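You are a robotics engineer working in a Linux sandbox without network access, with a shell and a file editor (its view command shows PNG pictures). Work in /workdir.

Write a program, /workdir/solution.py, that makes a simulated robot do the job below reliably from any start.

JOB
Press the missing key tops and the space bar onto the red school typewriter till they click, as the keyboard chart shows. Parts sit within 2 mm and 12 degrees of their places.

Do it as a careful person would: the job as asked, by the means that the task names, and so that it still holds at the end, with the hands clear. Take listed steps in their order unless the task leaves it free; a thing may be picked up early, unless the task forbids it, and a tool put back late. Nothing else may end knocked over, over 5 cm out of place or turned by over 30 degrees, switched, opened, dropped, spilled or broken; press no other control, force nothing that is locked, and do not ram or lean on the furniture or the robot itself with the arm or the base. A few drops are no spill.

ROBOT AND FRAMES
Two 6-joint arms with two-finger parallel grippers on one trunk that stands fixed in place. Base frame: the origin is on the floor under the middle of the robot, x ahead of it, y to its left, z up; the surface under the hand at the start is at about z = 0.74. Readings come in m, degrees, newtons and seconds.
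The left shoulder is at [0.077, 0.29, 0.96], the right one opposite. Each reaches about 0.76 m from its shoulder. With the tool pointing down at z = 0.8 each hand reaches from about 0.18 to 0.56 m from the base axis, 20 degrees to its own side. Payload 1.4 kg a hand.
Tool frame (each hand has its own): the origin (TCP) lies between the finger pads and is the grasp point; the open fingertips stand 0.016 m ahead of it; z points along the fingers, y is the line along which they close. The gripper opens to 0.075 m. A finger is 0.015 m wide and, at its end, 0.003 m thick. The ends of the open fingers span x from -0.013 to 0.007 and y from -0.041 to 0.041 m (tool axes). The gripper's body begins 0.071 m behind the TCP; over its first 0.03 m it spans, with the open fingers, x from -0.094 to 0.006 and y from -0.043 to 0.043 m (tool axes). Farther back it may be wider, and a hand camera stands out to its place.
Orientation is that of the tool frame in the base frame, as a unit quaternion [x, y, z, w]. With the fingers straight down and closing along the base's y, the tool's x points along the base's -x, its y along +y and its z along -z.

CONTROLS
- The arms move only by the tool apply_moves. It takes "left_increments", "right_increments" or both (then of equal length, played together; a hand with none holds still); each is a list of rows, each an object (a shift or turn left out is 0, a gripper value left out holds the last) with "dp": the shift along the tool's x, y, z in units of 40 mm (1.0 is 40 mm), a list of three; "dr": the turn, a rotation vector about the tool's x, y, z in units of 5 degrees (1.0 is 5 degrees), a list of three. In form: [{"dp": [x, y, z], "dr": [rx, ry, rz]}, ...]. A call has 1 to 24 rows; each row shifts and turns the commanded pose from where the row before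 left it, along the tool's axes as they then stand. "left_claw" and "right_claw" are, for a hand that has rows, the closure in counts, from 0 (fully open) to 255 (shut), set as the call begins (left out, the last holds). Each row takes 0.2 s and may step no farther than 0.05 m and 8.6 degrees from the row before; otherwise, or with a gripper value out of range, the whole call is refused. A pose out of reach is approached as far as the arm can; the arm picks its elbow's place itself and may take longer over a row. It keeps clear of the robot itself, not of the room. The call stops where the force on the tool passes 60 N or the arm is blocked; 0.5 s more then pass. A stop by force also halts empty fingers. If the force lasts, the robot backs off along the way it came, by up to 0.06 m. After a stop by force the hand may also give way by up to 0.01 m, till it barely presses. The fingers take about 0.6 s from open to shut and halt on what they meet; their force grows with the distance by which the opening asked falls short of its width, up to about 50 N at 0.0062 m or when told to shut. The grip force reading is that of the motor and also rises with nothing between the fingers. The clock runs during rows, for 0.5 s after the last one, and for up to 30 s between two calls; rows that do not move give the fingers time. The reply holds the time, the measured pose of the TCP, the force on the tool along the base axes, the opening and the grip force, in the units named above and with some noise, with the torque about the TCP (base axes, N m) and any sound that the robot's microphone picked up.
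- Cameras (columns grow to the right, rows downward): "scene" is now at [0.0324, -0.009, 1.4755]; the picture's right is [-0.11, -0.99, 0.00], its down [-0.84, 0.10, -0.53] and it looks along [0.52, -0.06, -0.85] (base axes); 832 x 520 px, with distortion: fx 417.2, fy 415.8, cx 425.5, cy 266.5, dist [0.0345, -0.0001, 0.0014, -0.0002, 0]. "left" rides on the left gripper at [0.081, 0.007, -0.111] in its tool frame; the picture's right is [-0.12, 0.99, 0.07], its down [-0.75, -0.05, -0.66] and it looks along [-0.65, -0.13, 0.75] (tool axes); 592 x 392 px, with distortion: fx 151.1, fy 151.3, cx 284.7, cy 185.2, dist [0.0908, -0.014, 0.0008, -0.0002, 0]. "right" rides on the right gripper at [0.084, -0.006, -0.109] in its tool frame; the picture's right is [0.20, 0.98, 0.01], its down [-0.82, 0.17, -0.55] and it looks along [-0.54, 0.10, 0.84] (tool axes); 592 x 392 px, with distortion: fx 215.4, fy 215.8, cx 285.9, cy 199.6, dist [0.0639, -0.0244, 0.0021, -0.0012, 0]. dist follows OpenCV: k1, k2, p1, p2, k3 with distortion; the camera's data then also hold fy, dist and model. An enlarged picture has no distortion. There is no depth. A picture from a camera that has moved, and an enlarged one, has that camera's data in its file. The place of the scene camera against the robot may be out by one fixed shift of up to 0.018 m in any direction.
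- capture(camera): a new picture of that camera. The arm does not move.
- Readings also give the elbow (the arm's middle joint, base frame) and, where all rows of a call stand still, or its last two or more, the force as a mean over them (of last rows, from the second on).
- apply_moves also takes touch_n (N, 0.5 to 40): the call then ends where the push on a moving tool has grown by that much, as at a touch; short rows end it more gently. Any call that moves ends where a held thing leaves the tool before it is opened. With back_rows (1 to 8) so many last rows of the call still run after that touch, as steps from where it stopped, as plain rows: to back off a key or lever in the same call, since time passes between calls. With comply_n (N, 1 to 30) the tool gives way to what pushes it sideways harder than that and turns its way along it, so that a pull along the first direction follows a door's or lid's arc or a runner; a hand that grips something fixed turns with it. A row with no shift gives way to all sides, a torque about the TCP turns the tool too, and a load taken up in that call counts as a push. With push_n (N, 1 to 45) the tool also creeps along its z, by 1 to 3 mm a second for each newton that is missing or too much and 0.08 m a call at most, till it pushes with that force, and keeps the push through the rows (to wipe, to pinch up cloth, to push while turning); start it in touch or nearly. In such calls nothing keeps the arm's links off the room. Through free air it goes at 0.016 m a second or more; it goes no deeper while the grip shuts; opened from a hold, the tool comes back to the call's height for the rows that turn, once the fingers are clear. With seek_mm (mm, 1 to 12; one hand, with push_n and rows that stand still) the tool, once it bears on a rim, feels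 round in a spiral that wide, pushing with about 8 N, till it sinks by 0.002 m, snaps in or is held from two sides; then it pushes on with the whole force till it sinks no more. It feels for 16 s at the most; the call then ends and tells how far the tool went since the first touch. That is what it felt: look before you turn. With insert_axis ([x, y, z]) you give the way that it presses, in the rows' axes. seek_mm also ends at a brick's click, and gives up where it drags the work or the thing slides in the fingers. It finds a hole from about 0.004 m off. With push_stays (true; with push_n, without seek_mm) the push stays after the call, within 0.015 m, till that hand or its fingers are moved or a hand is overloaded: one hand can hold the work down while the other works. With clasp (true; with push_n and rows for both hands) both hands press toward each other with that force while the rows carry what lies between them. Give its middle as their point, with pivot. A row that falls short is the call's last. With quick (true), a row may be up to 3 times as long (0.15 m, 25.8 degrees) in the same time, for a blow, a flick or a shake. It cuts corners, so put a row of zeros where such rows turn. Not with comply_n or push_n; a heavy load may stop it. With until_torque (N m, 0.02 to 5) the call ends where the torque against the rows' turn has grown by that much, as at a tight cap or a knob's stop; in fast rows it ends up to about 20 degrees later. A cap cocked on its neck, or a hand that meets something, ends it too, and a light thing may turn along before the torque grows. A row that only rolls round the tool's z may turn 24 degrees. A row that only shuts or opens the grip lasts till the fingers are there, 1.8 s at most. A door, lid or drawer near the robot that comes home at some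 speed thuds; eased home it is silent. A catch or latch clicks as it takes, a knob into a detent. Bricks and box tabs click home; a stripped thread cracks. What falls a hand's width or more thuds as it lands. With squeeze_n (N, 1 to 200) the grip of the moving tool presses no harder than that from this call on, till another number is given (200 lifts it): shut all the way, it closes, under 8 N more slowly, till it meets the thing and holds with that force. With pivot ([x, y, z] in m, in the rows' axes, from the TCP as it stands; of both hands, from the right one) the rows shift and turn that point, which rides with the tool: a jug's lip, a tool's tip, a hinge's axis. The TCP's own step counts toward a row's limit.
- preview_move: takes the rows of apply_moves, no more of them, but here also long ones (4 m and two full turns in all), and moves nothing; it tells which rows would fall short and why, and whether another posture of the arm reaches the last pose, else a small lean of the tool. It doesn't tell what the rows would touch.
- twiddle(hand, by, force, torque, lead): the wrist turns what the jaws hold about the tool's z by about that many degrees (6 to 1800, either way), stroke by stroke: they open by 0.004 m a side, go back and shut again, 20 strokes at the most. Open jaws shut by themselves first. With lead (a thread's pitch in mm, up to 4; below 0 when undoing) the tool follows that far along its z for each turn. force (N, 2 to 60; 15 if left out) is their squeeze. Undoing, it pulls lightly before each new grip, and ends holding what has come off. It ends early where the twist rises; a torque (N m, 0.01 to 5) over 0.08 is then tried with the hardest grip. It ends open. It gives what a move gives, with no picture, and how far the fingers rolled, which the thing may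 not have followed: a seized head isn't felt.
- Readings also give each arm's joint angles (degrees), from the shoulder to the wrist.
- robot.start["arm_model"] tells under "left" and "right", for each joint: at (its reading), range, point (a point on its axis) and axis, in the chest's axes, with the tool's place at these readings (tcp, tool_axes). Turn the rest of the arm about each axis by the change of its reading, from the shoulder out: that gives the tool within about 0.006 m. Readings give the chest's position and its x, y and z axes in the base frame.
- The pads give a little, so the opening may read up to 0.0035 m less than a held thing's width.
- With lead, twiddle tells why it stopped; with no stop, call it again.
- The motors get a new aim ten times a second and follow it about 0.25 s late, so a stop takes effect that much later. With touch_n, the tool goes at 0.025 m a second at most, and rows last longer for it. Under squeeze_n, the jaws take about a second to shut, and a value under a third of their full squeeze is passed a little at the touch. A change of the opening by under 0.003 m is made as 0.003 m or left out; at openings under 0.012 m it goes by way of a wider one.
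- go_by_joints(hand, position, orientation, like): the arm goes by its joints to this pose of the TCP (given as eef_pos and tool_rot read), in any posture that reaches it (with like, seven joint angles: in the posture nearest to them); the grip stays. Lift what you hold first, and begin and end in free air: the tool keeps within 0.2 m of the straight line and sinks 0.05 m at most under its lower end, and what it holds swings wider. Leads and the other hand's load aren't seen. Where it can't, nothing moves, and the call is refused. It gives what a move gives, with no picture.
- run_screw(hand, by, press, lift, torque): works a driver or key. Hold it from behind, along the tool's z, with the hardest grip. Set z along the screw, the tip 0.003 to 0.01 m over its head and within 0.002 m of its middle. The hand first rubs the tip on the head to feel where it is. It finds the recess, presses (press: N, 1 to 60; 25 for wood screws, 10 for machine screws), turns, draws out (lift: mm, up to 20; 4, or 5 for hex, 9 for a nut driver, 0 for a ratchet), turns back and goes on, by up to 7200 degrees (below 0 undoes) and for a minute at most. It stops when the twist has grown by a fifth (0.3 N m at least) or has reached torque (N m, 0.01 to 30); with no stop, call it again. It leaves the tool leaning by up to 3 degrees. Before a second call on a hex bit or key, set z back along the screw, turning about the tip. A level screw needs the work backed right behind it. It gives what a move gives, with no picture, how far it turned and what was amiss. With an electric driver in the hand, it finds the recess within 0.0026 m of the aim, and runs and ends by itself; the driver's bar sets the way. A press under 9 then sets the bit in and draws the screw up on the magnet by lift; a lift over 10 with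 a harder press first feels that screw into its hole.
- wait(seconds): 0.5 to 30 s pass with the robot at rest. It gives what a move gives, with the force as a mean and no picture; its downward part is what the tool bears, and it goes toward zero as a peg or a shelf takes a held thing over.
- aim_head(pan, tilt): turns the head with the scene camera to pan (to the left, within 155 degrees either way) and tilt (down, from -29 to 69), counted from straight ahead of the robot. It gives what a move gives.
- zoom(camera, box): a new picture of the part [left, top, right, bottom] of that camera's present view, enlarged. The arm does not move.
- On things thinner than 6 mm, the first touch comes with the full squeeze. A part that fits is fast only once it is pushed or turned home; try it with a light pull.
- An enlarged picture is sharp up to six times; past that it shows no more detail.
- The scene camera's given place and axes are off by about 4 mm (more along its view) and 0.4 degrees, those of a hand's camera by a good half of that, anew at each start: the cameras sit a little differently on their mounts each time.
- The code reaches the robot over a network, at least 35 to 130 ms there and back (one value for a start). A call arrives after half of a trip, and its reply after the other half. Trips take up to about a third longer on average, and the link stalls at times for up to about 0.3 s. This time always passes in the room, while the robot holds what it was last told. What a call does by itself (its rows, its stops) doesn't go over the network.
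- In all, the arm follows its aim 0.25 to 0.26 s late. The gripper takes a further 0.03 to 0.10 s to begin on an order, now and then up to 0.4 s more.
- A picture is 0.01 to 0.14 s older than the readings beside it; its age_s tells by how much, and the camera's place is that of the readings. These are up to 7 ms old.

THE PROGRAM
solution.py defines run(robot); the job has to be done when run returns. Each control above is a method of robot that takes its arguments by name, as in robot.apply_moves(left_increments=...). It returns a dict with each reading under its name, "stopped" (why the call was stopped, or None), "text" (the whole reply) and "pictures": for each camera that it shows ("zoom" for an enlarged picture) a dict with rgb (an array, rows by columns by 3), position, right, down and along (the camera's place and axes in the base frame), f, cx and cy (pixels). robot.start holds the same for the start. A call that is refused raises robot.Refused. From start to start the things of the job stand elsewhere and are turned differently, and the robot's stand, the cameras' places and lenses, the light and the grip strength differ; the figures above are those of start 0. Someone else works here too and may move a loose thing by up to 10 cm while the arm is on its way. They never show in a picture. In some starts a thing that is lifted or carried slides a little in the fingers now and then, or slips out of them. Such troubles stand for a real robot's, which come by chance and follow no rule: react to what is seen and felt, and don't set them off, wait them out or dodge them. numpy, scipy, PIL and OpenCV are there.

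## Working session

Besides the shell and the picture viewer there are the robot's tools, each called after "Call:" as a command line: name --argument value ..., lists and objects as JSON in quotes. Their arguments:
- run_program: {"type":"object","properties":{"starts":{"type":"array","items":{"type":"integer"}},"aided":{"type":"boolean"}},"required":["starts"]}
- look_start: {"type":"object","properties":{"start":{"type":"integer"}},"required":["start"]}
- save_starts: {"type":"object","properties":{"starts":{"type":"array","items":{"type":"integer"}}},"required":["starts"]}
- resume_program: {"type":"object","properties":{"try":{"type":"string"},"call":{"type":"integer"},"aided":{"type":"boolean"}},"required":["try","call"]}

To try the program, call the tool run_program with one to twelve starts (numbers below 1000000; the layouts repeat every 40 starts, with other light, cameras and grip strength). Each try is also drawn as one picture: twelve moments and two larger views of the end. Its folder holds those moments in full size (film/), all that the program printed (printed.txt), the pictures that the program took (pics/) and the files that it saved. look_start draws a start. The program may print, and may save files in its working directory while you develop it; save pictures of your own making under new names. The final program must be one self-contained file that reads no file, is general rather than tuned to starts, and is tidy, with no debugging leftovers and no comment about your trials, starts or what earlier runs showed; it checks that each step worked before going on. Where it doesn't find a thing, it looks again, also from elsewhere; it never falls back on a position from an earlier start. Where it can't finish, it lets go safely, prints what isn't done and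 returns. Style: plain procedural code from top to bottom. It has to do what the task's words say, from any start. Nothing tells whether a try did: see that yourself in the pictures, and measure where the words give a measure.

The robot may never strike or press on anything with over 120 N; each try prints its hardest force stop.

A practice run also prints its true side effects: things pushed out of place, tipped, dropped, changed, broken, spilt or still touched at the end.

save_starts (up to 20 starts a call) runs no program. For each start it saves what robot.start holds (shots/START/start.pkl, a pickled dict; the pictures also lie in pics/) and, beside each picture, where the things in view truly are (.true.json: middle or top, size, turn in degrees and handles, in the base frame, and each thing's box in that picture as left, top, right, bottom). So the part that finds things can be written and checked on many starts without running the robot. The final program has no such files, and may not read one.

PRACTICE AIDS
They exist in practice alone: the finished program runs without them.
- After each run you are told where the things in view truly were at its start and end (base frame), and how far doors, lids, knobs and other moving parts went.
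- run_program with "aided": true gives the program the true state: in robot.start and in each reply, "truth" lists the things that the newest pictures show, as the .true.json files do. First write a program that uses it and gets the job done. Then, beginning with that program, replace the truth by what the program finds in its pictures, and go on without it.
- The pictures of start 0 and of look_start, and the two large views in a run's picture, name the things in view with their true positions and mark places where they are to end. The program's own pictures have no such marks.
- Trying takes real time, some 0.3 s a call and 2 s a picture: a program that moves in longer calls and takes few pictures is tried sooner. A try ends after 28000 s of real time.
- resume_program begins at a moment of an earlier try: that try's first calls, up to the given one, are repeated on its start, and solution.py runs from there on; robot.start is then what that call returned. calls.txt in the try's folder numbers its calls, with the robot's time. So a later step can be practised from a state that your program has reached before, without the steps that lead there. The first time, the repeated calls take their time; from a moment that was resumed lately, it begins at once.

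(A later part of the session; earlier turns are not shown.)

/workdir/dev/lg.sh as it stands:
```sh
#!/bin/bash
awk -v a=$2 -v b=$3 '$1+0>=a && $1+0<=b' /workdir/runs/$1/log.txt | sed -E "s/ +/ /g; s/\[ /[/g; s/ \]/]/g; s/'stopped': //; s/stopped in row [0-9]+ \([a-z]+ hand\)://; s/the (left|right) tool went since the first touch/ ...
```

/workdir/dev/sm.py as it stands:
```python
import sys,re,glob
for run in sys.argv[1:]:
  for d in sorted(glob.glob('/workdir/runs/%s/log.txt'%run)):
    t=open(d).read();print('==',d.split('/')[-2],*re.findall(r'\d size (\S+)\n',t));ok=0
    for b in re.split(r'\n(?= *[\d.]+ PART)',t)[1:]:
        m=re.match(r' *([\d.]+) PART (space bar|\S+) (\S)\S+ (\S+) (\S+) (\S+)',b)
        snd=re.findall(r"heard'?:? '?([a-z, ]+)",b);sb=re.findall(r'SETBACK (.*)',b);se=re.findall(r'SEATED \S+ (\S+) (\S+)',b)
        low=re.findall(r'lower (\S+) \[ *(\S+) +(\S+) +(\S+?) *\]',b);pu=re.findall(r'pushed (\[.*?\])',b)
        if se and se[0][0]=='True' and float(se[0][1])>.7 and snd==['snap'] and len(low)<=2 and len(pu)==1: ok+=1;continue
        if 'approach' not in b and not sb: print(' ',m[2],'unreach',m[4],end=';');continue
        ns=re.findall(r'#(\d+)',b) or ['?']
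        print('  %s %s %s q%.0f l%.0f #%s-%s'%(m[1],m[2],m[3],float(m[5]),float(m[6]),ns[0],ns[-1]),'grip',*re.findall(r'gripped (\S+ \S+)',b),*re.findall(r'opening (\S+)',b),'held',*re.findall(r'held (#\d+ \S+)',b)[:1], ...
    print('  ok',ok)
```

Call:
run_program --starts '[16,32,3]' --aided true

```text
start 16: the program ran to its end; ended at 101 s after 113 calls; force stops 0; side effects: none; picture: runs/021_start16/film.png
truly, at the start (base frame, m): red school typewriter middle [0.69, 0.064, 0.814], turned -180.0 degrees; space bar middle [0.581, -0.265, 0.76], turned -94.0 degrees; letter a key top middle [0.458, -0.256, 0.76], turned -94.0 degrees; letter s key top middle [0.526, 0.384, 0.76], turned -100.0 degrees; letter d key top middle [0.437, 0.353, 0.76], turned -100.0 degrees; letter f key top middle [0.496, -0.305, 0.76], turned -94.0 degrees; letter g key top middle [0.47, 0.299, 0.76], turned -100.0 degrees; letter h key top middle [0.455, -0.302, 0.76], turned -94.0 degrees; letter j key top middle [0.499, -0.259, 0.76], turned -94.0 degrees; letter k key top middle [0.51, 0.292, 0.76], turned -100.0 degrees; letter l key top middle [0.486, 0.392, 0.76], turned -100.0 degrees; letter z key top middle [0.429, 0.306, 0.76], turned -100.0 degrees; letter x key top middle [0.54, -0.262, 0.76], turned -94.0 degrees; letter c key top middle [0.503, -0.212, 0.76], turned -94.0 degrees; letter v key top middle [0.445, 0.399, 0.76], turned -100.0 degrees; letter b key top middle [0.544, -0.215, 0.76], turned -94.0 degrees
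truly, at the end (base frame, m): red school typewriter middle [0.69, 0.064, 0.814], turned -180.0 degrees; space bar middle [0.581, -0.265, 0.76], turned -94.0 degrees; letter a key top middle [0.458, -0.256, 0.76], turned -94.0 degrees; letter s key top middle [0.526, 0.384, 0.76], turned -100.0 degrees; letter d key top middle [0.437, 0.353, 0.76], turned -100.0 degrees; letter f key top middle [0.496, -0.305, 0.76], turned -94.0 degrees; letter g key top middle [0.47, 0.299, 0.76], turned -100.0 degrees; letter h key top middle [0.455, -0.302, 0.76], turned -94.0 degrees; letter j key top middle [0.499, -0.259, 0.76], turned -94.0 degrees; letter k key top middle [0.51, 0.292, 0.76], turned -100.0 degrees; letter l key top middle [0.486, 0.392, 0.76], turned -100.0 degrees; letter z key top middle [0.429, 0.306, 0.76], turned -100.0 degrees; letter x key top middle [0.54, -0.262, 0.76], turned -94.0 degrees; letter c key top middle [0.503, -0.212, 0.76], turned -94.0 degrees; letter v key top middle [0.445, 0.399, 0.76], turned -100.0 degrees; letter b key top middle [0.544, -0.215, 0.76], turned -94.0 degrees
not done: space bar SHIFT M N B V C X Z SHIFT L K J H G F D S A

start 32: the program ran to its end; ended at 146 s after 145 calls; force stops 0; side effects: none; picture: runs/021_start32/film.png
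truly, at the start (base frame, m): red school typewriter middle [0.62, -0.035, 0.818], turned -73.0 degrees; space bar middle [0.613, -0.329, 0.764], turned 90.0 degrees; letter a key top middle [0.49, -0.33, 0.764], turned -90.0 degrees; letter s key top middle [0.521, 0.262, 0.764], turned -98.0 degrees; letter d key top middle [0.433, 0.227, 0.764], turned -98.0 degrees; letter f key top middle [0.531, -0.377, 0.764], turned -90.0 degrees; letter g key top middle [0.467, 0.175, 0.764], turned -98.0 degrees; letter h key top middle [0.49, -0.377, 0.764], turned -90.0 degrees; letter j key top middle [0.531, -0.33, 0.764], turned -90.0 degrees; letter k key top middle [0.508, 0.169, 0.764], turned -98.0 degrees; letter l key top middle [0.48, 0.268, 0.764], turned -98.0 degrees; letter z key top middle [0.426, 0.18, 0.764], turned -98.0 degrees; letter x key top middle [0.572, -0.33, 0.764], turned -90.0 degrees; letter c key top middle [0.531, -0.283, 0.764], turned -90.0 degrees; letter v key top middle [0.439, 0.274, 0.764], turned -98.0 degrees; letter b key top middle [0.572, -0.283, 0.764], turned -90.0 degrees
truly, at the end (base frame, m): red school typewriter middle [0.62, -0.035, 0.818], turned -73.0 degrees; space bar middle [0.508, -0.085, 0.778], turned 107.0 degrees; letter a key top middle [0.519, 0.008, 0.789], turned -73.0 degrees; letter d key top middle [0.433, 0.227, 0.764], turned -98.0 degrees; letter f key top middle [0.494, -0.375, 0.764], turned -89.0 degrees; letter g key top middle [0.467, 0.175, 0.764], turned -98.0 degrees; letter h key top middle [0.453, -0.375, 0.764], turned -89.0 degrees; letter j key top middle [0.494, -0.328, 0.764], turned -89.0 degrees; letter z key top middle [0.426, 0.18, 0.764], turned -98.0 degrees; letter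 x key top middle [0.535, -0.328, 0.764], turned -89.0 degrees; letter c key top middle [0.493, -0.281, 0.764], turned -89.0 degrees; letter b key top middle [0.534, -0.28, 0.764], turned -89.0 degrees; letter m key top middle [0.452, -0.281, 0.764], turned -89.0 degrees; shift key top middle [0.535, -0.375, 0.764], turned -89.0 degrees; key top rack middle [0.505, -0.328, 0.753], turned -89.0 degrees; key top rack middle [0.47, 0.222, 0.753], turned -98.0 degrees
not done: SHIFT M N B V C X Z SHIFT L K J H G F D S

start 3: the program ran to its end; ended at 96 s after 108 calls; force stops 0; side effects: none; picture: runs/021_start3/film.png
truly, at the start (base frame, m): red school typewriter middle [0.583, 0.052, 0.805], turned 175.0 degrees; space bar middle [0.459, -0.236, 0.753], turned 100.0 degrees; letter a key top middle [0.34, -0.256, 0.752], turned -80.0 degrees; letter s key top middle [0.417, 0.406, 0.752], turned -93.0 degrees; letter d key top middle [0.334, 0.365, 0.752], turned -93.0 degrees; letter f key top middle [0.387, -0.294, 0.752], turned -80.0 degrees; letter g key top middle [0.372, 0.317, 0.752], turned -93.0 degrees; letter h key top middle [0.348, -0.301, 0.752], turned -80.0 degrees; letter j key top middle [0.38, -0.249, 0.752], turned -80.0 degrees; letter k key top middle [0.412, 0.315, 0.752], turned -93.0 degrees; letter l key top middle [0.377, 0.408, 0.752], turned -93.0 degrees; letter z key top middle [0.332, 0.319, 0.752], turned -93.0 degrees; letter x key top middle [0.419, -0.242, 0.752], turned -80.0 degrees; letter c key top middle [0.372, -0.204, 0.752], turned -80.0 degrees; letter v key top middle [0.337, 0.411, 0.752], turned -93.0 degrees; letter b key top middle [0.412, -0.197, 0.752], turned -80.0 degrees
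truly, at the end (base frame, m): red school typewriter middle [0.583, 0.052, 0.805], turned 175.0 degrees; space bar middle [0.459, -0.236, 0.753], turned 100.0 degrees; letter a key top middle [0.34, -0.256, 0.752], turned -80.0 degrees; letter s key top middle [0.417, 0.406, 0.752], turned -93.0 degrees; letter d key top middle [0.334, 0.365, 0.752], turned -93.0 degrees; letter f key top middle [0.387, -0.294, 0.752], turned -80.0 degrees; letter g key top middle [0.372, 0.317, 0.752], turned -93.0 degrees; letter h key top middle [0.348, -0.301, 0.752], turned -80.0 degrees; letter j key top middle [0.38, -0.249, 0.752], turned -80.0 degrees; letter k key top middle [0.412, 0.315, 0.752], turned -93.0 degrees; letter l key top middle [0.377, 0.408, 0.752], turned -93.0 degrees; letter z key top middle [0.332, 0.319, 0.752], turned -93.0 degrees; letter x key top middle [0.419, -0.242, 0.752], turned -80.0 degrees; letter c key top middle [0.372, -0.204, 0.752], turned -80.0 degrees; letter v key top middle [0.337, 0.411, 0.752], turned -93.0 degrees; letter b key top middle [0.412, -0.197, 0.752], turned -80.0 degrees
not done: space bar SHIFT M N B V C X Z SHIFT L K J H G F D S A
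```

```bash
cd /workdir; python3 dev/sm.py '021_*'; for s in 16 32 3; do dev/lg.sh 021_start$s 0 999 170 | grep -E "STROKES|handle|dragged|eased|slid|SETB|LOST|reach"; done
```

```text
== 021_start16
  ok 0
== 021_start3
  ok 0
== 021_start32 0.9769
  ok 2
 57.6 LOST #45 (0, 0, 0, 0, inf) None
 57.6 SETBACK lost from sight
 95.5 LOST #67 (0, 0, 0, 0, inf) None
 95.5 SETBACK lost from sight
 75.2 released [0.0, 0.4, -0.4] 19.0 0.1
 94.3 handle 8.3 [-1.7, -0.5, 0.1]
 96.2 dragged [-3.59 -1.55 0.35] [0.13 -0.69 0.11] 8.3 [3.4, 0.1, 0.4] [-0.06, -0.01, -0.03]
 97.0 eased 8.3 [0.6, 1.5, -0.4] [-0.06, 0.03, -0.03]
 100.6 slid [495.2 -330.96 774.2] -90.85 #52 (14, 14, 63, 63, 0.05) [-0.8, 2.6, 0.4] ([0.62, -0.035, 0.818], -73.0)
 130.4 released [-0.3, -0.1, 0.5] 19.0 0.1
 50.7 LOST #38 (0, 0, 0, 0, inf) None
 50.7 SETBACK lost from sight
 76.3 LOST #52 (0, 0, 36, 36, 21.76) None
 90.7 LOST #62 (0, 0, 0, 0, inf) None
 90.7 SETBACK lost from sight
```

```bash
cd /workdir && wc -l dev/p*.py && cat dev/p0.py dev/p2.py
```

```text
  149 dev/p0.py
  201 dev/p1.py
  129 dev/p2.py
  211 dev/p3.py
   59 dev/p4.py
  156 dev/p5.py
  147 dev/p6.py
   74 dev/p9.py
 1126 total
"""Fit the missing key tops and the space bar to the school typewriter.

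The hand cameras locate the keyboard and the racks by their lettering, and every approach is
corrected from those pictures. Lengths are in millimetres, angles in degrees, poses are 4 x 4.
A thing's own frame has x to the right, y to its back and z up. A part's frame lies in its top face.
"""
from functools import lru_cache
from itertools import product
from types import SimpleNamespace

import cv2
import numpy as np
from numpy.linalg import inv, norm
from scipy.ndimage import minimum_filter
from scipy.optimize import linear_sum_assignment
from scipy.spatial.transform import Rotation
import pickle, time  #D
np.set_printoptions(suppress=True, linewidth=200, precision=2)  #D

LIMIT = 2  #D
HANDS = {"left": 1, "right": -1}

# Outlines of the lettering, in tenths of a millimetre from the middle of a key.
@GLYPHS
GLYPHS["fingertips"] = "-12,0 12,0 21,13 35,100 -35,100 -21,13"
GLYPH_FIELDS = {"SHIFT": (7.0, 2.8), "fingertips": (8.0, 5.0)}

# Rows of the keyboard: legends, x of the first key, pitch, y, z.
FITTED_ROWS = [
    (list("234567890"), -77.7, 18.49, -48.75, 66.4),
    (list("QWERTYUIOP") + ["half"], -87.1, 18.39, -67.8, 57.45),
    ([";", "cent"], 83.1, 17.95, -86.35, 48.5),
    ([",", "/"], 55.5, 36.75, -105.25, 39.5),
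]
MISSING_ROWS = [
    (["space bar"], 8.0, 0.0, -124.6, 37.0),
    (["SHIFT"], 111.05, 0.0, -106.2, 39.5),
    (list("MNBVCXZ"), 36.95, -18.49, -105.05, 39.5),
    (["SHIFT"], -94.1, 0.0, -106.2, 39.5),
    (list("LKJHGFDSA"), 65.0, -18.13, -86.35, 48.5),
]
COLOURS = {"2QAZ0P": (205, 140, 138), "3WSX9OL": (195, 170, 62), "4EDC8IK": (105, 155, 98),
           "5RFV6TGB7YHNUJM": (110, 150, 185)}
IVORY, RED = (205, 200, 180), (150, 65, 60)
KEY_SIZE = (14.3, 13.0, 10.0)
PART_SIZES = {"SHIFT": (16.6, 14.0, 10.0), "space bar": (124.6, 15.0, 11.0)}

# Boxes round the typewriter: left, right, front, back, top.
TYPEWRITER_BOXES = [
    (-125, 140, -150, -75, 50),
    (-130, 145, -75, -35, 70),
    (-130, 145, -35, 55, 110),
    (-165, 175, 55, 148, 150),
    (-182, -140, 15, 55, 150),
]
# For sliding it: its outline, the middle of its front rim, and how its weight bears on the table.
FOOTPRINT = np.array([(x, y, 0) for x in np.linspace(-128, 142, 8) for y in np.linspace(-144, 140, 8)
                      if x in (-128, 142) or y in (-144, 140)])
CARRIAGE_CORNERS = np.array(list(product((-170, 0, 175), (55, 145), (0,))) + [(-128, -144, 0), (142, -144, 0)])
FRONT_RIM = (8.0, -139.5, 26.0)
WEIGHT_CENTRE, FEET_RADIUS = (5.0, 10.0), 133.0

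# The racks: pegs, label, and the board's half width, front, top, bottom and back without and with the bar.
PEGS = [(47.63 * column, 41.69 * row, 0.0) for row in (1, 0, -1) for column in (-1, 0, 1)]
BAR_PEGS, PEG_TOP = (0.0, 83.5, 1.0), -5.5
LABEL = list(zip("KEYTOPS", (-20.67, -13.92, -7.54, 0.84, 7.52, 14.58, 21.0)))
LABEL_Y, LABEL_Z, LABEL_SIZE = -69.5, -15.35, 0.885
BOARD_SIDE, BOARD_FRONT, BOARD_TOP, BOARD_BOTTOM = 78.95, -76.95, -15.7, -23.7
BOARD_BACKS = (70.9, 100.3)

# The corner of the fingertips that faces the camera, in the tool frame.
FINGERTIP = (6.5, 0.0, 16.0)
# Points on the gripper's body, wrist and camera that have to stay off the typewriter.
HAND_POINTS = np.array(list(product((6, -45, -90), (-65, -30, 0, 30, 65), (-68,)))
                       + list(product((-10, -80), (-35, 35), (-130, -190)))
                       + list(product((65, 100), (-20, 20), (-95, -125))), float)

# How far from their expected places marks are sought, pass by pass.
FAR, NEAR = (25, 8, 2.5), (8, 2.5)


class Setback(Exception):
    """A step did not work out."""


# ---------------------------------------------------------------- geometry

def shift(x=0.0, y=0.0, z=0.0):
    pose = np.eye(4)
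    pose[:3, 3] = x, y, z
    return pose


def turn(x=0.0, y=0.0, z=0.0):
    pose = np.eye(4)
    pose[:3, :3] = cv2.Rodrigues(np.radians([x, y, z]))[0]
    return pose


def scaled(factor):
    return np.diag([factor, factor, factor, 1.0])


def rigid(pose):
    return pose @ scaled(1 / norm(pose[:3, 0]))


def turn_of(pose):
    return Rotation.from_matrix(pose[:3, :3]).as_rotvec(degrees=True)


def yaw_of(pose):
    return np.degrees(np.arctan2(-pose[0, 1], pose[1, 1]))


def bearing_of(vectors):
    return np.degrees(np.arctan2(vectors[..., 1], vectors[..., 0]))


def attitude(heading, lean):
    """The tool with its fingers down, leaning so that they point toward the heading. Also takes arrays."""
    angles = np.stack(np.broadcast_arrays(heading, 180 - np.asarray(lean)), axis=-1)
    poses = np.tile(np.eye(4), (angles.size // 2, 1, 1))
    poses[:, :3, :3] = Rotation.from_euler("ZY", angles.reshape(-1, 2), degrees=True).as_matrix()
    return poses.reshape(*angles.shape[:-1], 4, 4)


def apply(matrix, points):
    return np.asarray(points, float) @ matrix[:3, :3].T + matrix[:3, 3]


def project(matrix, points):
    rays = apply(matrix, points)
    return rays[..., :2] / np.maximum(rays[..., 2:], 1e-3)


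def unit(vectors):
    return vectors / norm(vectors, axis=-1, keepdims=True)


def dot(first, second):
    return (first * second).sum(axis=-1)


def carried(poses, points):
    """Where points of the hand are, for any array of tool poses."""
    return points @ np.swapaxes(poses[..., :3, :3], -1, -2) + poses[..., None, :3, 3]


# ---------------------------------------------------------------- moving the arms

def tool_pose(job, hand):
    pose = shift(*1000 * np.array(job.now[hand + "_eef_pos"]))
    pose[:3, :3] = Rotation.from_quat(job.now[hand + "_tool_rot"]).as_matrix()
    return pose


def opening(job, hand):
    return 1000 * job.now[hand + "_width"]


def shoulder_of(hand):
    return np.array([60.0, 300.0 * HANDS[hand], 960.0])


def reach_margin(hand, poses):
    """Roughly how many millimetres tool poses lie inside what the arm can do."""
    across, fingers = poses[..., :3, 0], poses[..., :3, 2]
    wrist = poses[..., :3, 3] - 166 * fingers - 45 * across - shoulder_of(hand)
    outward = unit(wrist * [1, 1, 0])
    normal = np.cross([0, 0, 1], outward)
    link = unit(fingers - normal * dot(fingers, normal)[..., None])
    radius, height = dot(wrist - 74 * link, outward) - 20, (wrist - 74 * link)[..., 2]
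    upper, lower, span = 264.0, 252.3, np.hypot(radius, height)
    bend = np.arccos(np.clip((span ** 2 - upper ** 2 - lower ** 2) / (2 * upper * lower), -1, 1))
    shoulder = np.arctan2(radius, height) - np.arctan2(lower * np.sin(bend), upper + lower * np.cos(bend))
    pitch = np.degrees(np.arctan2(dot(link, outward), link[..., 2]) % (2 * np.pi) - shoulder - bend) - 13.8
    level = np.cross(normal, link)
    roll = np.degrees(np.arctan2(dot(np.cross(level, across), fingers), dot(level, across)))
    x, y, z = np.moveaxis(carried(poses, HAND_POINTS), -1, 0)
    off_trunk = np.max([x - 160, abs(y) - 420, z - 880], axis=0).min(axis=-1)
    return np.min([upper + lower - span, span - 170, 2 * (88 - abs(pitch)), 2 * (118 - abs(roll)), 2 * off_trunk], axis=0)


def clearance(job, hand, poses, points=HAND_POINTS):
    """How far points of the hand stay from the typewriter."""
    if job.keyboard is None:
        return np.full(poses.shape[:-2], np.inf)
    x, y, z = np.moveaxis(carried(inv(frame_of(job, job.keyboard, hand)) @ poses, points), -1, 0)
    return np.min([np.max([left - x, x - right, front - y, y - back, z - top], axis=0).min(axis=-1)
                   for left, right, front, back, top in TYPEWRITER_BOXES], axis=0)


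def play(job, hand, rows, width=None, **options):
    if width is not None:
        options[hand + "_claw"] = int(np.clip(round(255 * (1 - width / 75)), 0, 255))
    for first in range(0, len(rows), 24):
        job.now = job.robot.apply_moves(**{hand + "_increments": rows[first:first + 24]}, **options)
        job.sounds.append(str(job.now.get("heard") or ""))
        extra = {k: v for k, v in job.now.items() if not k.startswith(("left_", "right_", "chest", "head", "stopped in", "stops so")) and k not in ("text", "pictures", "truth", "clock") and v is not None and "joints allow" not in k}  #D
        extra and note(job, "  !", str(extra).replace("the commanded pose is now the measured one", "").replace("the force on the tool changed by as much as was asked; the commanded pose now lies on the row's line, as far along as the tool got", "touch").replace("approached as far as the arm can", "")[:300])  #D
        if job.now["stopped"] or "out of reach" in job.now["text"]:
            break


def follow(job, hand, poses, width=None, **options):
    rows = []
    for before, after in zip([tool_pose(job, hand)] + poses, poses):
        step = inv(before) @ after
        rows.append({"dp": (step[:3, 3] / 40).tolist(), "dr": (turn_of(step) / 5).tolist()})
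    play(job, hand, rows, width, **options)


def line(start, goal, stride):
    way, twist = goal[:3, 3] - start[:3, 3], turn_of(inv(start) @ goal)
    count = int(max(norm(way) / stride, norm(twist) / 8)) + 1
    return [shift(*way * i / count) @ start @ turn(*twist * i / count) for i in range(1, count + 1)]


def move(job, hand, goal, stride=10, width=None, **options):
    follow(job, hand, line(tool_pose(job, hand), goal, stride), width, **options)


def plan_way(job, hand, start, goal):
    """Poses along the straight way, raised, drawn in and leaned wherever the typewriter or the arm's reach ask for it."""
    ends = np.array([[*pose[:3, 3], yaw_of(pose), np.degrees(np.arctan2(-pose[2, 0], -pose[2, 2]))]
                     for pose in (start, goal)])
    way = ends[1] - ends[0]
    shares = np.pad(np.linspace(0, 1, int(max(norm(way[:3]) / 30, norm(way[3:]) / 6)) + 2), 7, mode="edge")
    straight = ends[0] + np.outer(shares, way)
    rise, pull, lean = np.mgrid[0:200:20, 0:140:20, -10:25:5]
    inward = unit((shoulder_of(hand) - straight[:, :3]) * [1, 1, 0])
    span = 65 if job.parts[0].on == hand else 12
    tips = np.array([(span * np.cos(angle) * side, 0, 22 + span * np.sin(angle) * side)
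                     for side, angle in product((-1, -0.5, 0, 0.5, 1), -np.radians(ends[:, 4]))])
    lowest = min(start[2, 3], goal[2, 3], 810)
    layers, totals = [], [np.where((rise == 0) & (pull == 0) & (lean == 0), 0, np.inf)]
    for (*place, heading, leaning), back, share in zip(straight, inward, shares):
        poses = attitude(heading, leaning + lean)
        poses[..., :3, 3] = place + pull[..., None] * back + rise[..., None] * [0, 0, 1]
        from_ends = np.minimum(*(norm(poses[..., :2, 3] - end[:2], axis=-1) + abs(heading - end[3]) for end in ends))
        room = clearance(job, hand, poses, np.vstack([HAND_POINTS, tips]))
        lacks = [3 * (12 - reach_margin(hand, poses)), np.minimum(20 + from_ends / 3, 40) - room,
                 lowest + np.minimum(from_ends / 3, 15) - poses[..., 2, 3]]
        cost = (np.maximum(lacks, 0) ** 2).sum(axis=0) + (rise + pull + 4 * abs(lean)) / 4
        layers.append(poses)
        totals.append(cost + minimum_filter(totals[-1], 3))
    slants = [turn_of(inv(attitude(*end[3:])) @ pose) for end, pose in zip(ends, (start, goal))]
    way, chosen = [goal], totals[0]
    for poses, total, share in zip(layers[::-1], totals[::-1], shares[::-1]):
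        best = np.unravel_index((total + minimum_filter(chosen, 3)).argmin(), total.shape)
        chosen = np.full(total.shape, np.inf)
        chosen[best] = 0
        way.append(poses[best] @ turn(*(1 - share) * slants[0] + share * slants[1]))
    return [start] + way[::-1]


def travel(job, hand, goal, width=None):
    """Go through the air, turning the hand by way of straight ahead."""
    way = plan_way(job, hand, tool_pose(job, hand), goal)
    follow(job, hand, [pose for before, after in zip(way, way[1:]) if not np.allclose(before, after)
                       for pose in line(before, after, 45)], width)
    if job.now["stopped"] or norm(tool_pose(job, hand)[:3, 3] - goal[:3, 3]) > 40:
        raise Setback("the hand did not get there")


def park(job, hand):
    goal = shift(280, 430 * HANDS[hand], 990) @ attitude(25 * HANDS[hand], 12)
    if norm(goal[:3, 3] - tool_pose(job, hand)[:3, 3]) > 40:
        travel(job, hand, goal)


def make_room(job, hand):
    for other in HANDS:
        if other != hand:
            park(job, other)
```

```bash
cd /workdir && cat dev/p3.py dev/p4.py
```

```text
# ---------------------------------------------------------------- finding the things

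def note(job, *words):  #D
    job.log.write("%6.1f %s\n" % (job.now["clock"], " ".join(str(np.round(w, 2)) if isinstance(w, (float, np.ndarray)) else str(w) for w in words))); job.log.flush()  #D
def snap(job, hand, point, sharpness):
    """An enlarged picture of a point, with so many pixels to the millimetre there."""
    lens = job.robot.start["pictures"][hand]
    eye = tool_pose(job, hand) @ job.mounts[hand]
    x, y, depth = apply(inv(eye), point)
    depth = max(depth, 40)
    whole = np.array(lens["rgb"].shape[1::-1])
    half = whole / 2 / np.clip(sharpness * depth / lens["f"], 1.1, 6)
    middle = np.clip(np.array([x, y]) / depth * lens["f"] + [lens["cx"], lens["cy"]], half, whole - half)
    box = np.round([*(middle - half), *(middle + half)]).astype(int).tolist()
    reply = job.robot.zoom(camera=hand, box=box)
    job.sounds.append(str(reply.get("heard") or ""))
    job.shots += 1; job.truth = reply.get("truth"); pickle.dump(dict(n=job.shots, hand=hand, eye=eye, tool=tool_pose(job, hand), size=job.size, truth=job.truth), job.dump); job.dump.flush()  #D
    reply.get("heard") and note(job, "  ! heard", reply["heard"])  #D
    return make_view(reply["pictures"]["zoom"], eye)


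def frame_of(job, thing, hand):
    """The pose of a thing, scaled to its size. Each arm reads its own pose a little off, so each has its own."""
    return thing.seen.get(hand, thing.level) @ scaled(job.size)


def remember(thing, hand, pose):
    pose = rigid(pose)
    if hand in thing.seen and norm(pose[:3, 3] - thing.seen[hand][:3, 3]) > 25:
        thing.seen.clear()
    thing.seen[hand] = pose
    thing.level = shift(*apply(pose, thing.middle)) @ turn(z=yaw_of(pose)) @ shift(*-thing.middle)


def parts_on(job, thing):
    return [part for part in job.parts if part.on is thing]


def locate_thing(job, view, thing, pose, centre, radii):
    parts = parts_on(job, thing)
    marks = thing.marks + [(part.name, part.place) for part in parts if part.name in GLYPHS]
    hidden = thing.unread or any(part.name == "space bar" for part in parts)
    return locate(view, pose, marks, centre, radii, thing.back, hidden)


def look(job, hand, thing, centre=None, radii=FAR, zoom=1.0):
    """Measure a thing's pose anew, most exactly at the point centre of it. Returns the view, or None."""
    centre = thing.middle if centre is None else centre
    pose = frame_of(job, thing, hand)
    view = snap(job, hand, apply(pose, 0.6 * centre + 0.4 * thing.middle), zoom * thing.sharpness)
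    pose = locate_thing(job, view, thing, pose, centre, radii)
    if pose is None and radii is NEAR:
        pose = locate_thing(job, view, thing, frame_of(job, thing, hand), centre, FAR)
    pickle.dump(dict(n=job.shots, prior=frame_of(job, thing, hand), pose=pose, centre=centre, back=thing.back, parts=[(p.name, p.place) for p in parts_on(job, thing)]), job.dump)  #D
    job.info = ("#%d" % job.shots, locate.info, None if pose is None else (apply(inv(frame_of(job, thing, hand)) @ pose, centre) - centre).round(1).tolist())  #D
    if pose is None:
        note(job, "  LOST", *job.info)  #D
        return None
    remember(thing, hand, pose)
    return view


def new_keyboard():
    return SimpleNamespace(spot=spot_keyboard, marks=keyboard_marks(), middle=np.array([5.0, -65.0, 57.0]),
                           back=None, unread=False, sharpness=3.0, seen={}, level=None)


def new_rack():
    return SimpleNamespace(spot=spot_rack, marks=label_marks(), middle=np.array([0.0, -10.0, -8.0]),
                           back=BOARD_BACKS[0], unread=True, sharpness=2.1, seen={}, level=None)


def recognise(job, hand, view, aim, thing):
    """Search a view round the point aim for a thing, and confirm it by a closer look."""
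    pose = thing.spot(view, aim, job.size)
    note(job, "spot #%d" % job.shots, thing.spot.__name__, spot.score)  #D
    if pose is not None:
        pose = locate_thing(job, snap(job, hand, apply(pose, thing.middle), 0.75 * thing.sharpness), thing, pose, thing.middle, FAR)
    if pose is not None:
        remember(thing, hand, pose)
        note(job, "found #%d" % job.shots, locate.info, thing.level[:3, 3], yaw_of(thing.level))  #D
    return pose is not None


def part_corners(part):
    """Points on the hull of a part, whose corners and top edges are rounded."""
    length, depth, height = part.size
    angles = np.radians([0, 30, 60, 90])
    return np.array([(u * (length / 2 - 5 + radius * np.cos(angle)), v * (depth / 2 - 5 + radius * np.sin(angle)), z)
                     for radius, z in ((5, 0.4 - height), (5, -0.8), (4, 0.2))
                     for u, v, angle in product((-1, 1), (-1, 1), angles)])


def overlook(job, hand, thing):
    """Look at a thing from well above, where the fingers hide nothing of it."""
    middle = apply(frame_of(job, thing, hand), thing.middle)
    bearing = bearing_of(middle - shoulder_of(hand))
    swing, lean = np.mgrid[-45:46:15, 0:50:5].reshape(2, -1)
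    poses = shift(*middle) @ attitude(bearing + swing, lean) @ shift(20, 0, -200)
    facing = np.cos(np.radians(bearing + swing - yaw_of(thing.level) - 90))
    room = np.minimum(reach_margin(hand, poses), 30) + np.minimum(clearance(job, hand, poses), 60)
    make_room(job, hand)
    travel(job, hand, poses[np.argmax(room + 5 * facing - abs(lean - 20) / 5)])
    view = look(job, hand, thing, zoom=0.75)
    if view is None and recognise(job, hand, snap(job, hand, middle, 1.2), middle, thing):
        view = look(job, hand, thing, zoom=0.75)
    if view is None:
        raise Setback("lost from sight")
    note(job, " overlook", hand, *job.info)  #D
    return view


def read_rack(job, hand, rack, sights):
    """Read which part sits on which peg, and which way round. Glare may hide a letter in one of the sights."""
    keys = [part for part in job.parts if part.name in GLYPHS and (part.on is None or part.on is rack)]
    keys.sort(key=lambda part: HANDS[hand] * part.seat[0, 3])
    scores = np.max([[[[match_glyph(view, pose @ shift(*peg) @ turn(z=yaw), part.name, 4)[0] - yaw / 3000 - i / 1e4
                        for yaw in (0, 180)] for peg in PEGS] for i, part in enumerate(keys)]
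                     for view, pose in sights], axis=0)
    for part in keys:
        part.on = None
    for i, k in zip(*linear_sum_assignment(-np.maximum(scores.max(axis=2), 0.7))):
        if scores[i, k].max() > 0.78:
            keys[i].on, keys[i].place = rack, shift(*PEGS[k]) @ turn(z=180 * scores[i, k].argmax())
        scores[i, k].max() < 0.88 and note(job, "  peg", k, keys[i].name, scores[i, k])  #D
    rack.unread = False


def find_bar(job, hand, rack, view):
    """The rack that holds the space bar has the longer board."""
    edges = outline_clues(view, frame_of(job, rack, hand), board_corners(BOARD_BACKS[1]), view.warmth, 0.1, 1.5, 4)
    note(job, "  bar", sum(78 < clue[0][1] for clue in edges))  #D
    if sum(clue[0][1] > 78 for clue in edges) >= 4:
        rack.back = BOARD_BACKS[1]
        job.parts[0].on, job.parts[0].place = rack, shift(*BAR_PEGS)


def survey(job):
    """Look over the table from above, from more and more places, till the keyboard and both racks are found."""
    outlooks = [(320, 260, -10, 2), (420, 150, -25, 12), (300, 400, 25, 5), (520, 80, -25, 20), (200, 470, 60, 0)]
    for (x, y, heading, lean), hand in product(outlooks, HANDS):
        if job.keyboard and len(job.racks) == 2:
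            return
        side = HANDS[hand]
        make_room(job, hand)
        travel(job, hand, shift(x, side * y, 985) @ attitude(side * heading, lean), width=0)
        for ahead, aside in ((10, 40), (170, 50), (170, -200), (310, -170), (20, -190), (-80, 30)):
            aim = apply(shift(x, side * y, 770) @ turn(z=side * heading), (ahead, side * aside, 0))
            wants_rack = len(job.racks) < 2 and all(norm(rack.level[:3, 3] - aim) > 320 for rack in job.racks)
            wants_keyboard = job.keyboard is None and (abs(aim[1]) < 200 or x != outlooks[0][0])
            if not (wants_rack or wants_keyboard):
                continue
            view = snap(job, hand, aim, 1.7)
            keyboard, rack = new_keyboard(), new_rack()
            if wants_keyboard and recognise(job, hand, view, aim, keyboard):
                job.keyboard = keyboard
            if wants_rack and recognise(job, hand, view, aim, rack):
                if all(norm(rack.level[:3, 3] - other.level[:3, 3]) > 140 for other in job.racks):
                    job.racks.append(rack)
            if job.keyboard and len(job.racks) == 2:
                return
    raise Setback("the typewriter and its two racks were not all found")


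def calibrate(job, hand):
    """Learn where the fingertips are as the camera sees things: sight them, then touch a rack's board with them."""
    rack = max(job.racks, key=lambda rack: HANDS[hand] * rack.level[1, 3])
    stances = product([np.array([x, y, BOARD_TOP]) for y in (15, -25) for x in (-23.8, 23.8)],
                      [attitude(90, lean) @ shift(*-np.array(FINGERTIP)) for lean in (15, 25, 8, 35)])
    lane, tips = max(stances, key=lambda stance: ease(job, hand, rack, shift(*stance[0]), stance[1], 75))
    sights = [(overlook(job, hand, rack), frame_of(job, rack, hand))]
    find_bar(job, hand, rack, sights[0][0])
    face = shift(*FINGERTIP) @ turn(y=90) @ turn(z=-90)
    matches = []
    for height in (75, 40, 12):
        read_rack(job, hand, rack, sights)
        sights.append((approach(job, hand, rack, shift(*lane), tips, height, width=0), frame_of(job, rack, hand)))
        pose = tool_pose(job, hand) @ face
        matches.append(match_glyph(snap(job, hand, pose[:3, 3], 8), pose, "fingertips", 12))
        note(job, "sight #%d" % job.shots, *matches[-1])  #D
    score, offset = max(matches, key=lambda match: match[0])
    if score < 0.8:
        raise Setback("the fingertips were not seen")
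    ray, offset = unit(FINGERTIP - job.mounts[hand][:3, 3]), face[:3, :3] @ offset
    job.mounts[hand] = shift(*ray * (ray @ offset) - offset) @ job.mounts[hand]
    ray, lowest = apply(inv(job.mounts[hand]), FINGERTIP), np.inf
    for _ in range(6):
        move(job, hand, shift(z=-30) @ tool_pose(job, hand), 2, touch_n=4)
        look_closely(job, hand, rack, shift(*lane))
        camera = inv(frame_of(job, rack, hand)) @ tool_pose(job, hand) @ job.mounts[hand]
        sunk, lowest = lowest - apply(camera, ray)[2], apply(camera, ray)[2]
        note(job, "touch", lowest - BOARD_TOP, job.now[hand + "_force"], *job.info)  #D
        if sunk < 0.7:
            break
    ratio = (camera[2, 3] - BOARD_TOP) / (camera[2, 3] - lowest)
    note(job, "ratio", "%.4f" % ratio, "gives %.4f" % (job.size / ratio))  #D
    job.mounts[hand] = job.mounts[hand] @ shift(*ray * (1 - ratio))
    move(job, hand, shift(z=60) @ tool_pose(job, hand), 20)
    overlook(job, hand, job.keyboard)
    return ratio


def calibrate_both(job):
    """What both cameras misjudge alike is the size of the things."""
    ratio = np.mean([calibrate(job, hand) for hand in HANDS])
    job.size /= ratio
    for hand, mount in job.mounts.items():
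        job.mounts[hand] = mount @ shift(*apply(inv(mount), FINGERTIP) * (1 - 1 / ratio))
    note(job, "size %.4f" % job.size)  #D


# ---------------------------------------------------------------- choosing hands and grips

def grip_pose(quarter, lean, depth=4.3):
    """The tool in the frame of a part that it holds by the top, across its width or, at quarter +-90, its depth."""
    ahead = np.interp(lean, (0, 25), (-5, -2))
    return turn(z=90 + quarter) @ shift(ahead, 0, -depth) @ attitude(0, lean) @ shift(*-np.array(FINGERTIP))


def grips_for(part):
    """(cost, grip). From the front the hand has to lean, for its fingers to clear the row of keys behind."""
    grips = [(8 + abs(lean - 10) / 3, grip_pose(quarter, lean)) for quarter in (90, -90) for lean in range(0, 36, 5)]
    if part.name == "space bar":
        return grips + [(cost + 18, shift(-32 * grip[1, 1]) @ grip) for cost, grip in grips]
    return grips + [(abs(lean - 28) * 0.8, grip_pose(0, lean)) for lean in range(24, 41, 4)]


def ease(job, hand, thing, place, grips, height=30):
    """How much room the arm has to work at a place, and so high above it, with a grip or an array of them."""
    poses = rigid(frame_of(job, thing, hand) @ place) @ grips
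    margins = [reach_margin(hand, poses), reach_margin(hand, shift(z=height) @ poses), 8 + 3 * clearance(job, hand, poses)]
    return np.minimum(np.min(margins, axis=0), 35)


def best_carry(job, part, source, targets):
    """The easiest way to carry a part with one hand from source to one of the targets, each (thing, place)."""
    costs, grips = (np.array(column) for column in zip(*grips_for(part)))
    carries = []
    for hand, target in product(HANDS, targets):
        room = np.minimum(ease(job, hand, *source, grips), ease(job, hand, *target, grips))
        merit = room + 2 * np.minimum(room, 14) - costs
        best = merit.argmax()
        carries.append(SimpleNamespace(room=room[best], merit=merit[best], hand=hand, grip=grips[best], target=target))
    return max(carries, key=lambda carry: carry.merit)


def seats_of(job, part):
    return [(job.keyboard, part.seat @ turn(z=yaw)) for yaw in ((0, 180) if part.name == "space bar" else (0,))]


def at_seat(job, part):
    return part.on is job.keyboard and norm(part.place[:2, 3] - part.seat[:2, 3]) < 1


def plan_carry(job, part, source):
    """Straight to the part's seat if one hand can do that, else to a bare stem from where the other hand can go on."""
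    seats = [source] if at_seat(job, part) else seats_of(job, part)
    plans = [best_carry(job, part, source, seats)]
    if plans[0].room < 14 and part.name != "space bar":
        for other in job.parts[1:]:
            if other is not part and other.on is not job.keyboard:
                first = best_carry(job, part, source, seats_of(job, other))
                second = best_carry(job, part, first.target, seats)
                neighbours = sum(norm((near.place - other.seat)[:2, 3] * (1, 3)) < 25 for near in parts_on(job, job.keyboard))
                first.room = min(first.room, second.room)
                first.merit = min(first.merit, second.merit) - 8 - 6 * neighbours
                plans.append(first)
    return max(plans, key=lambda plan: plan.merit)
```

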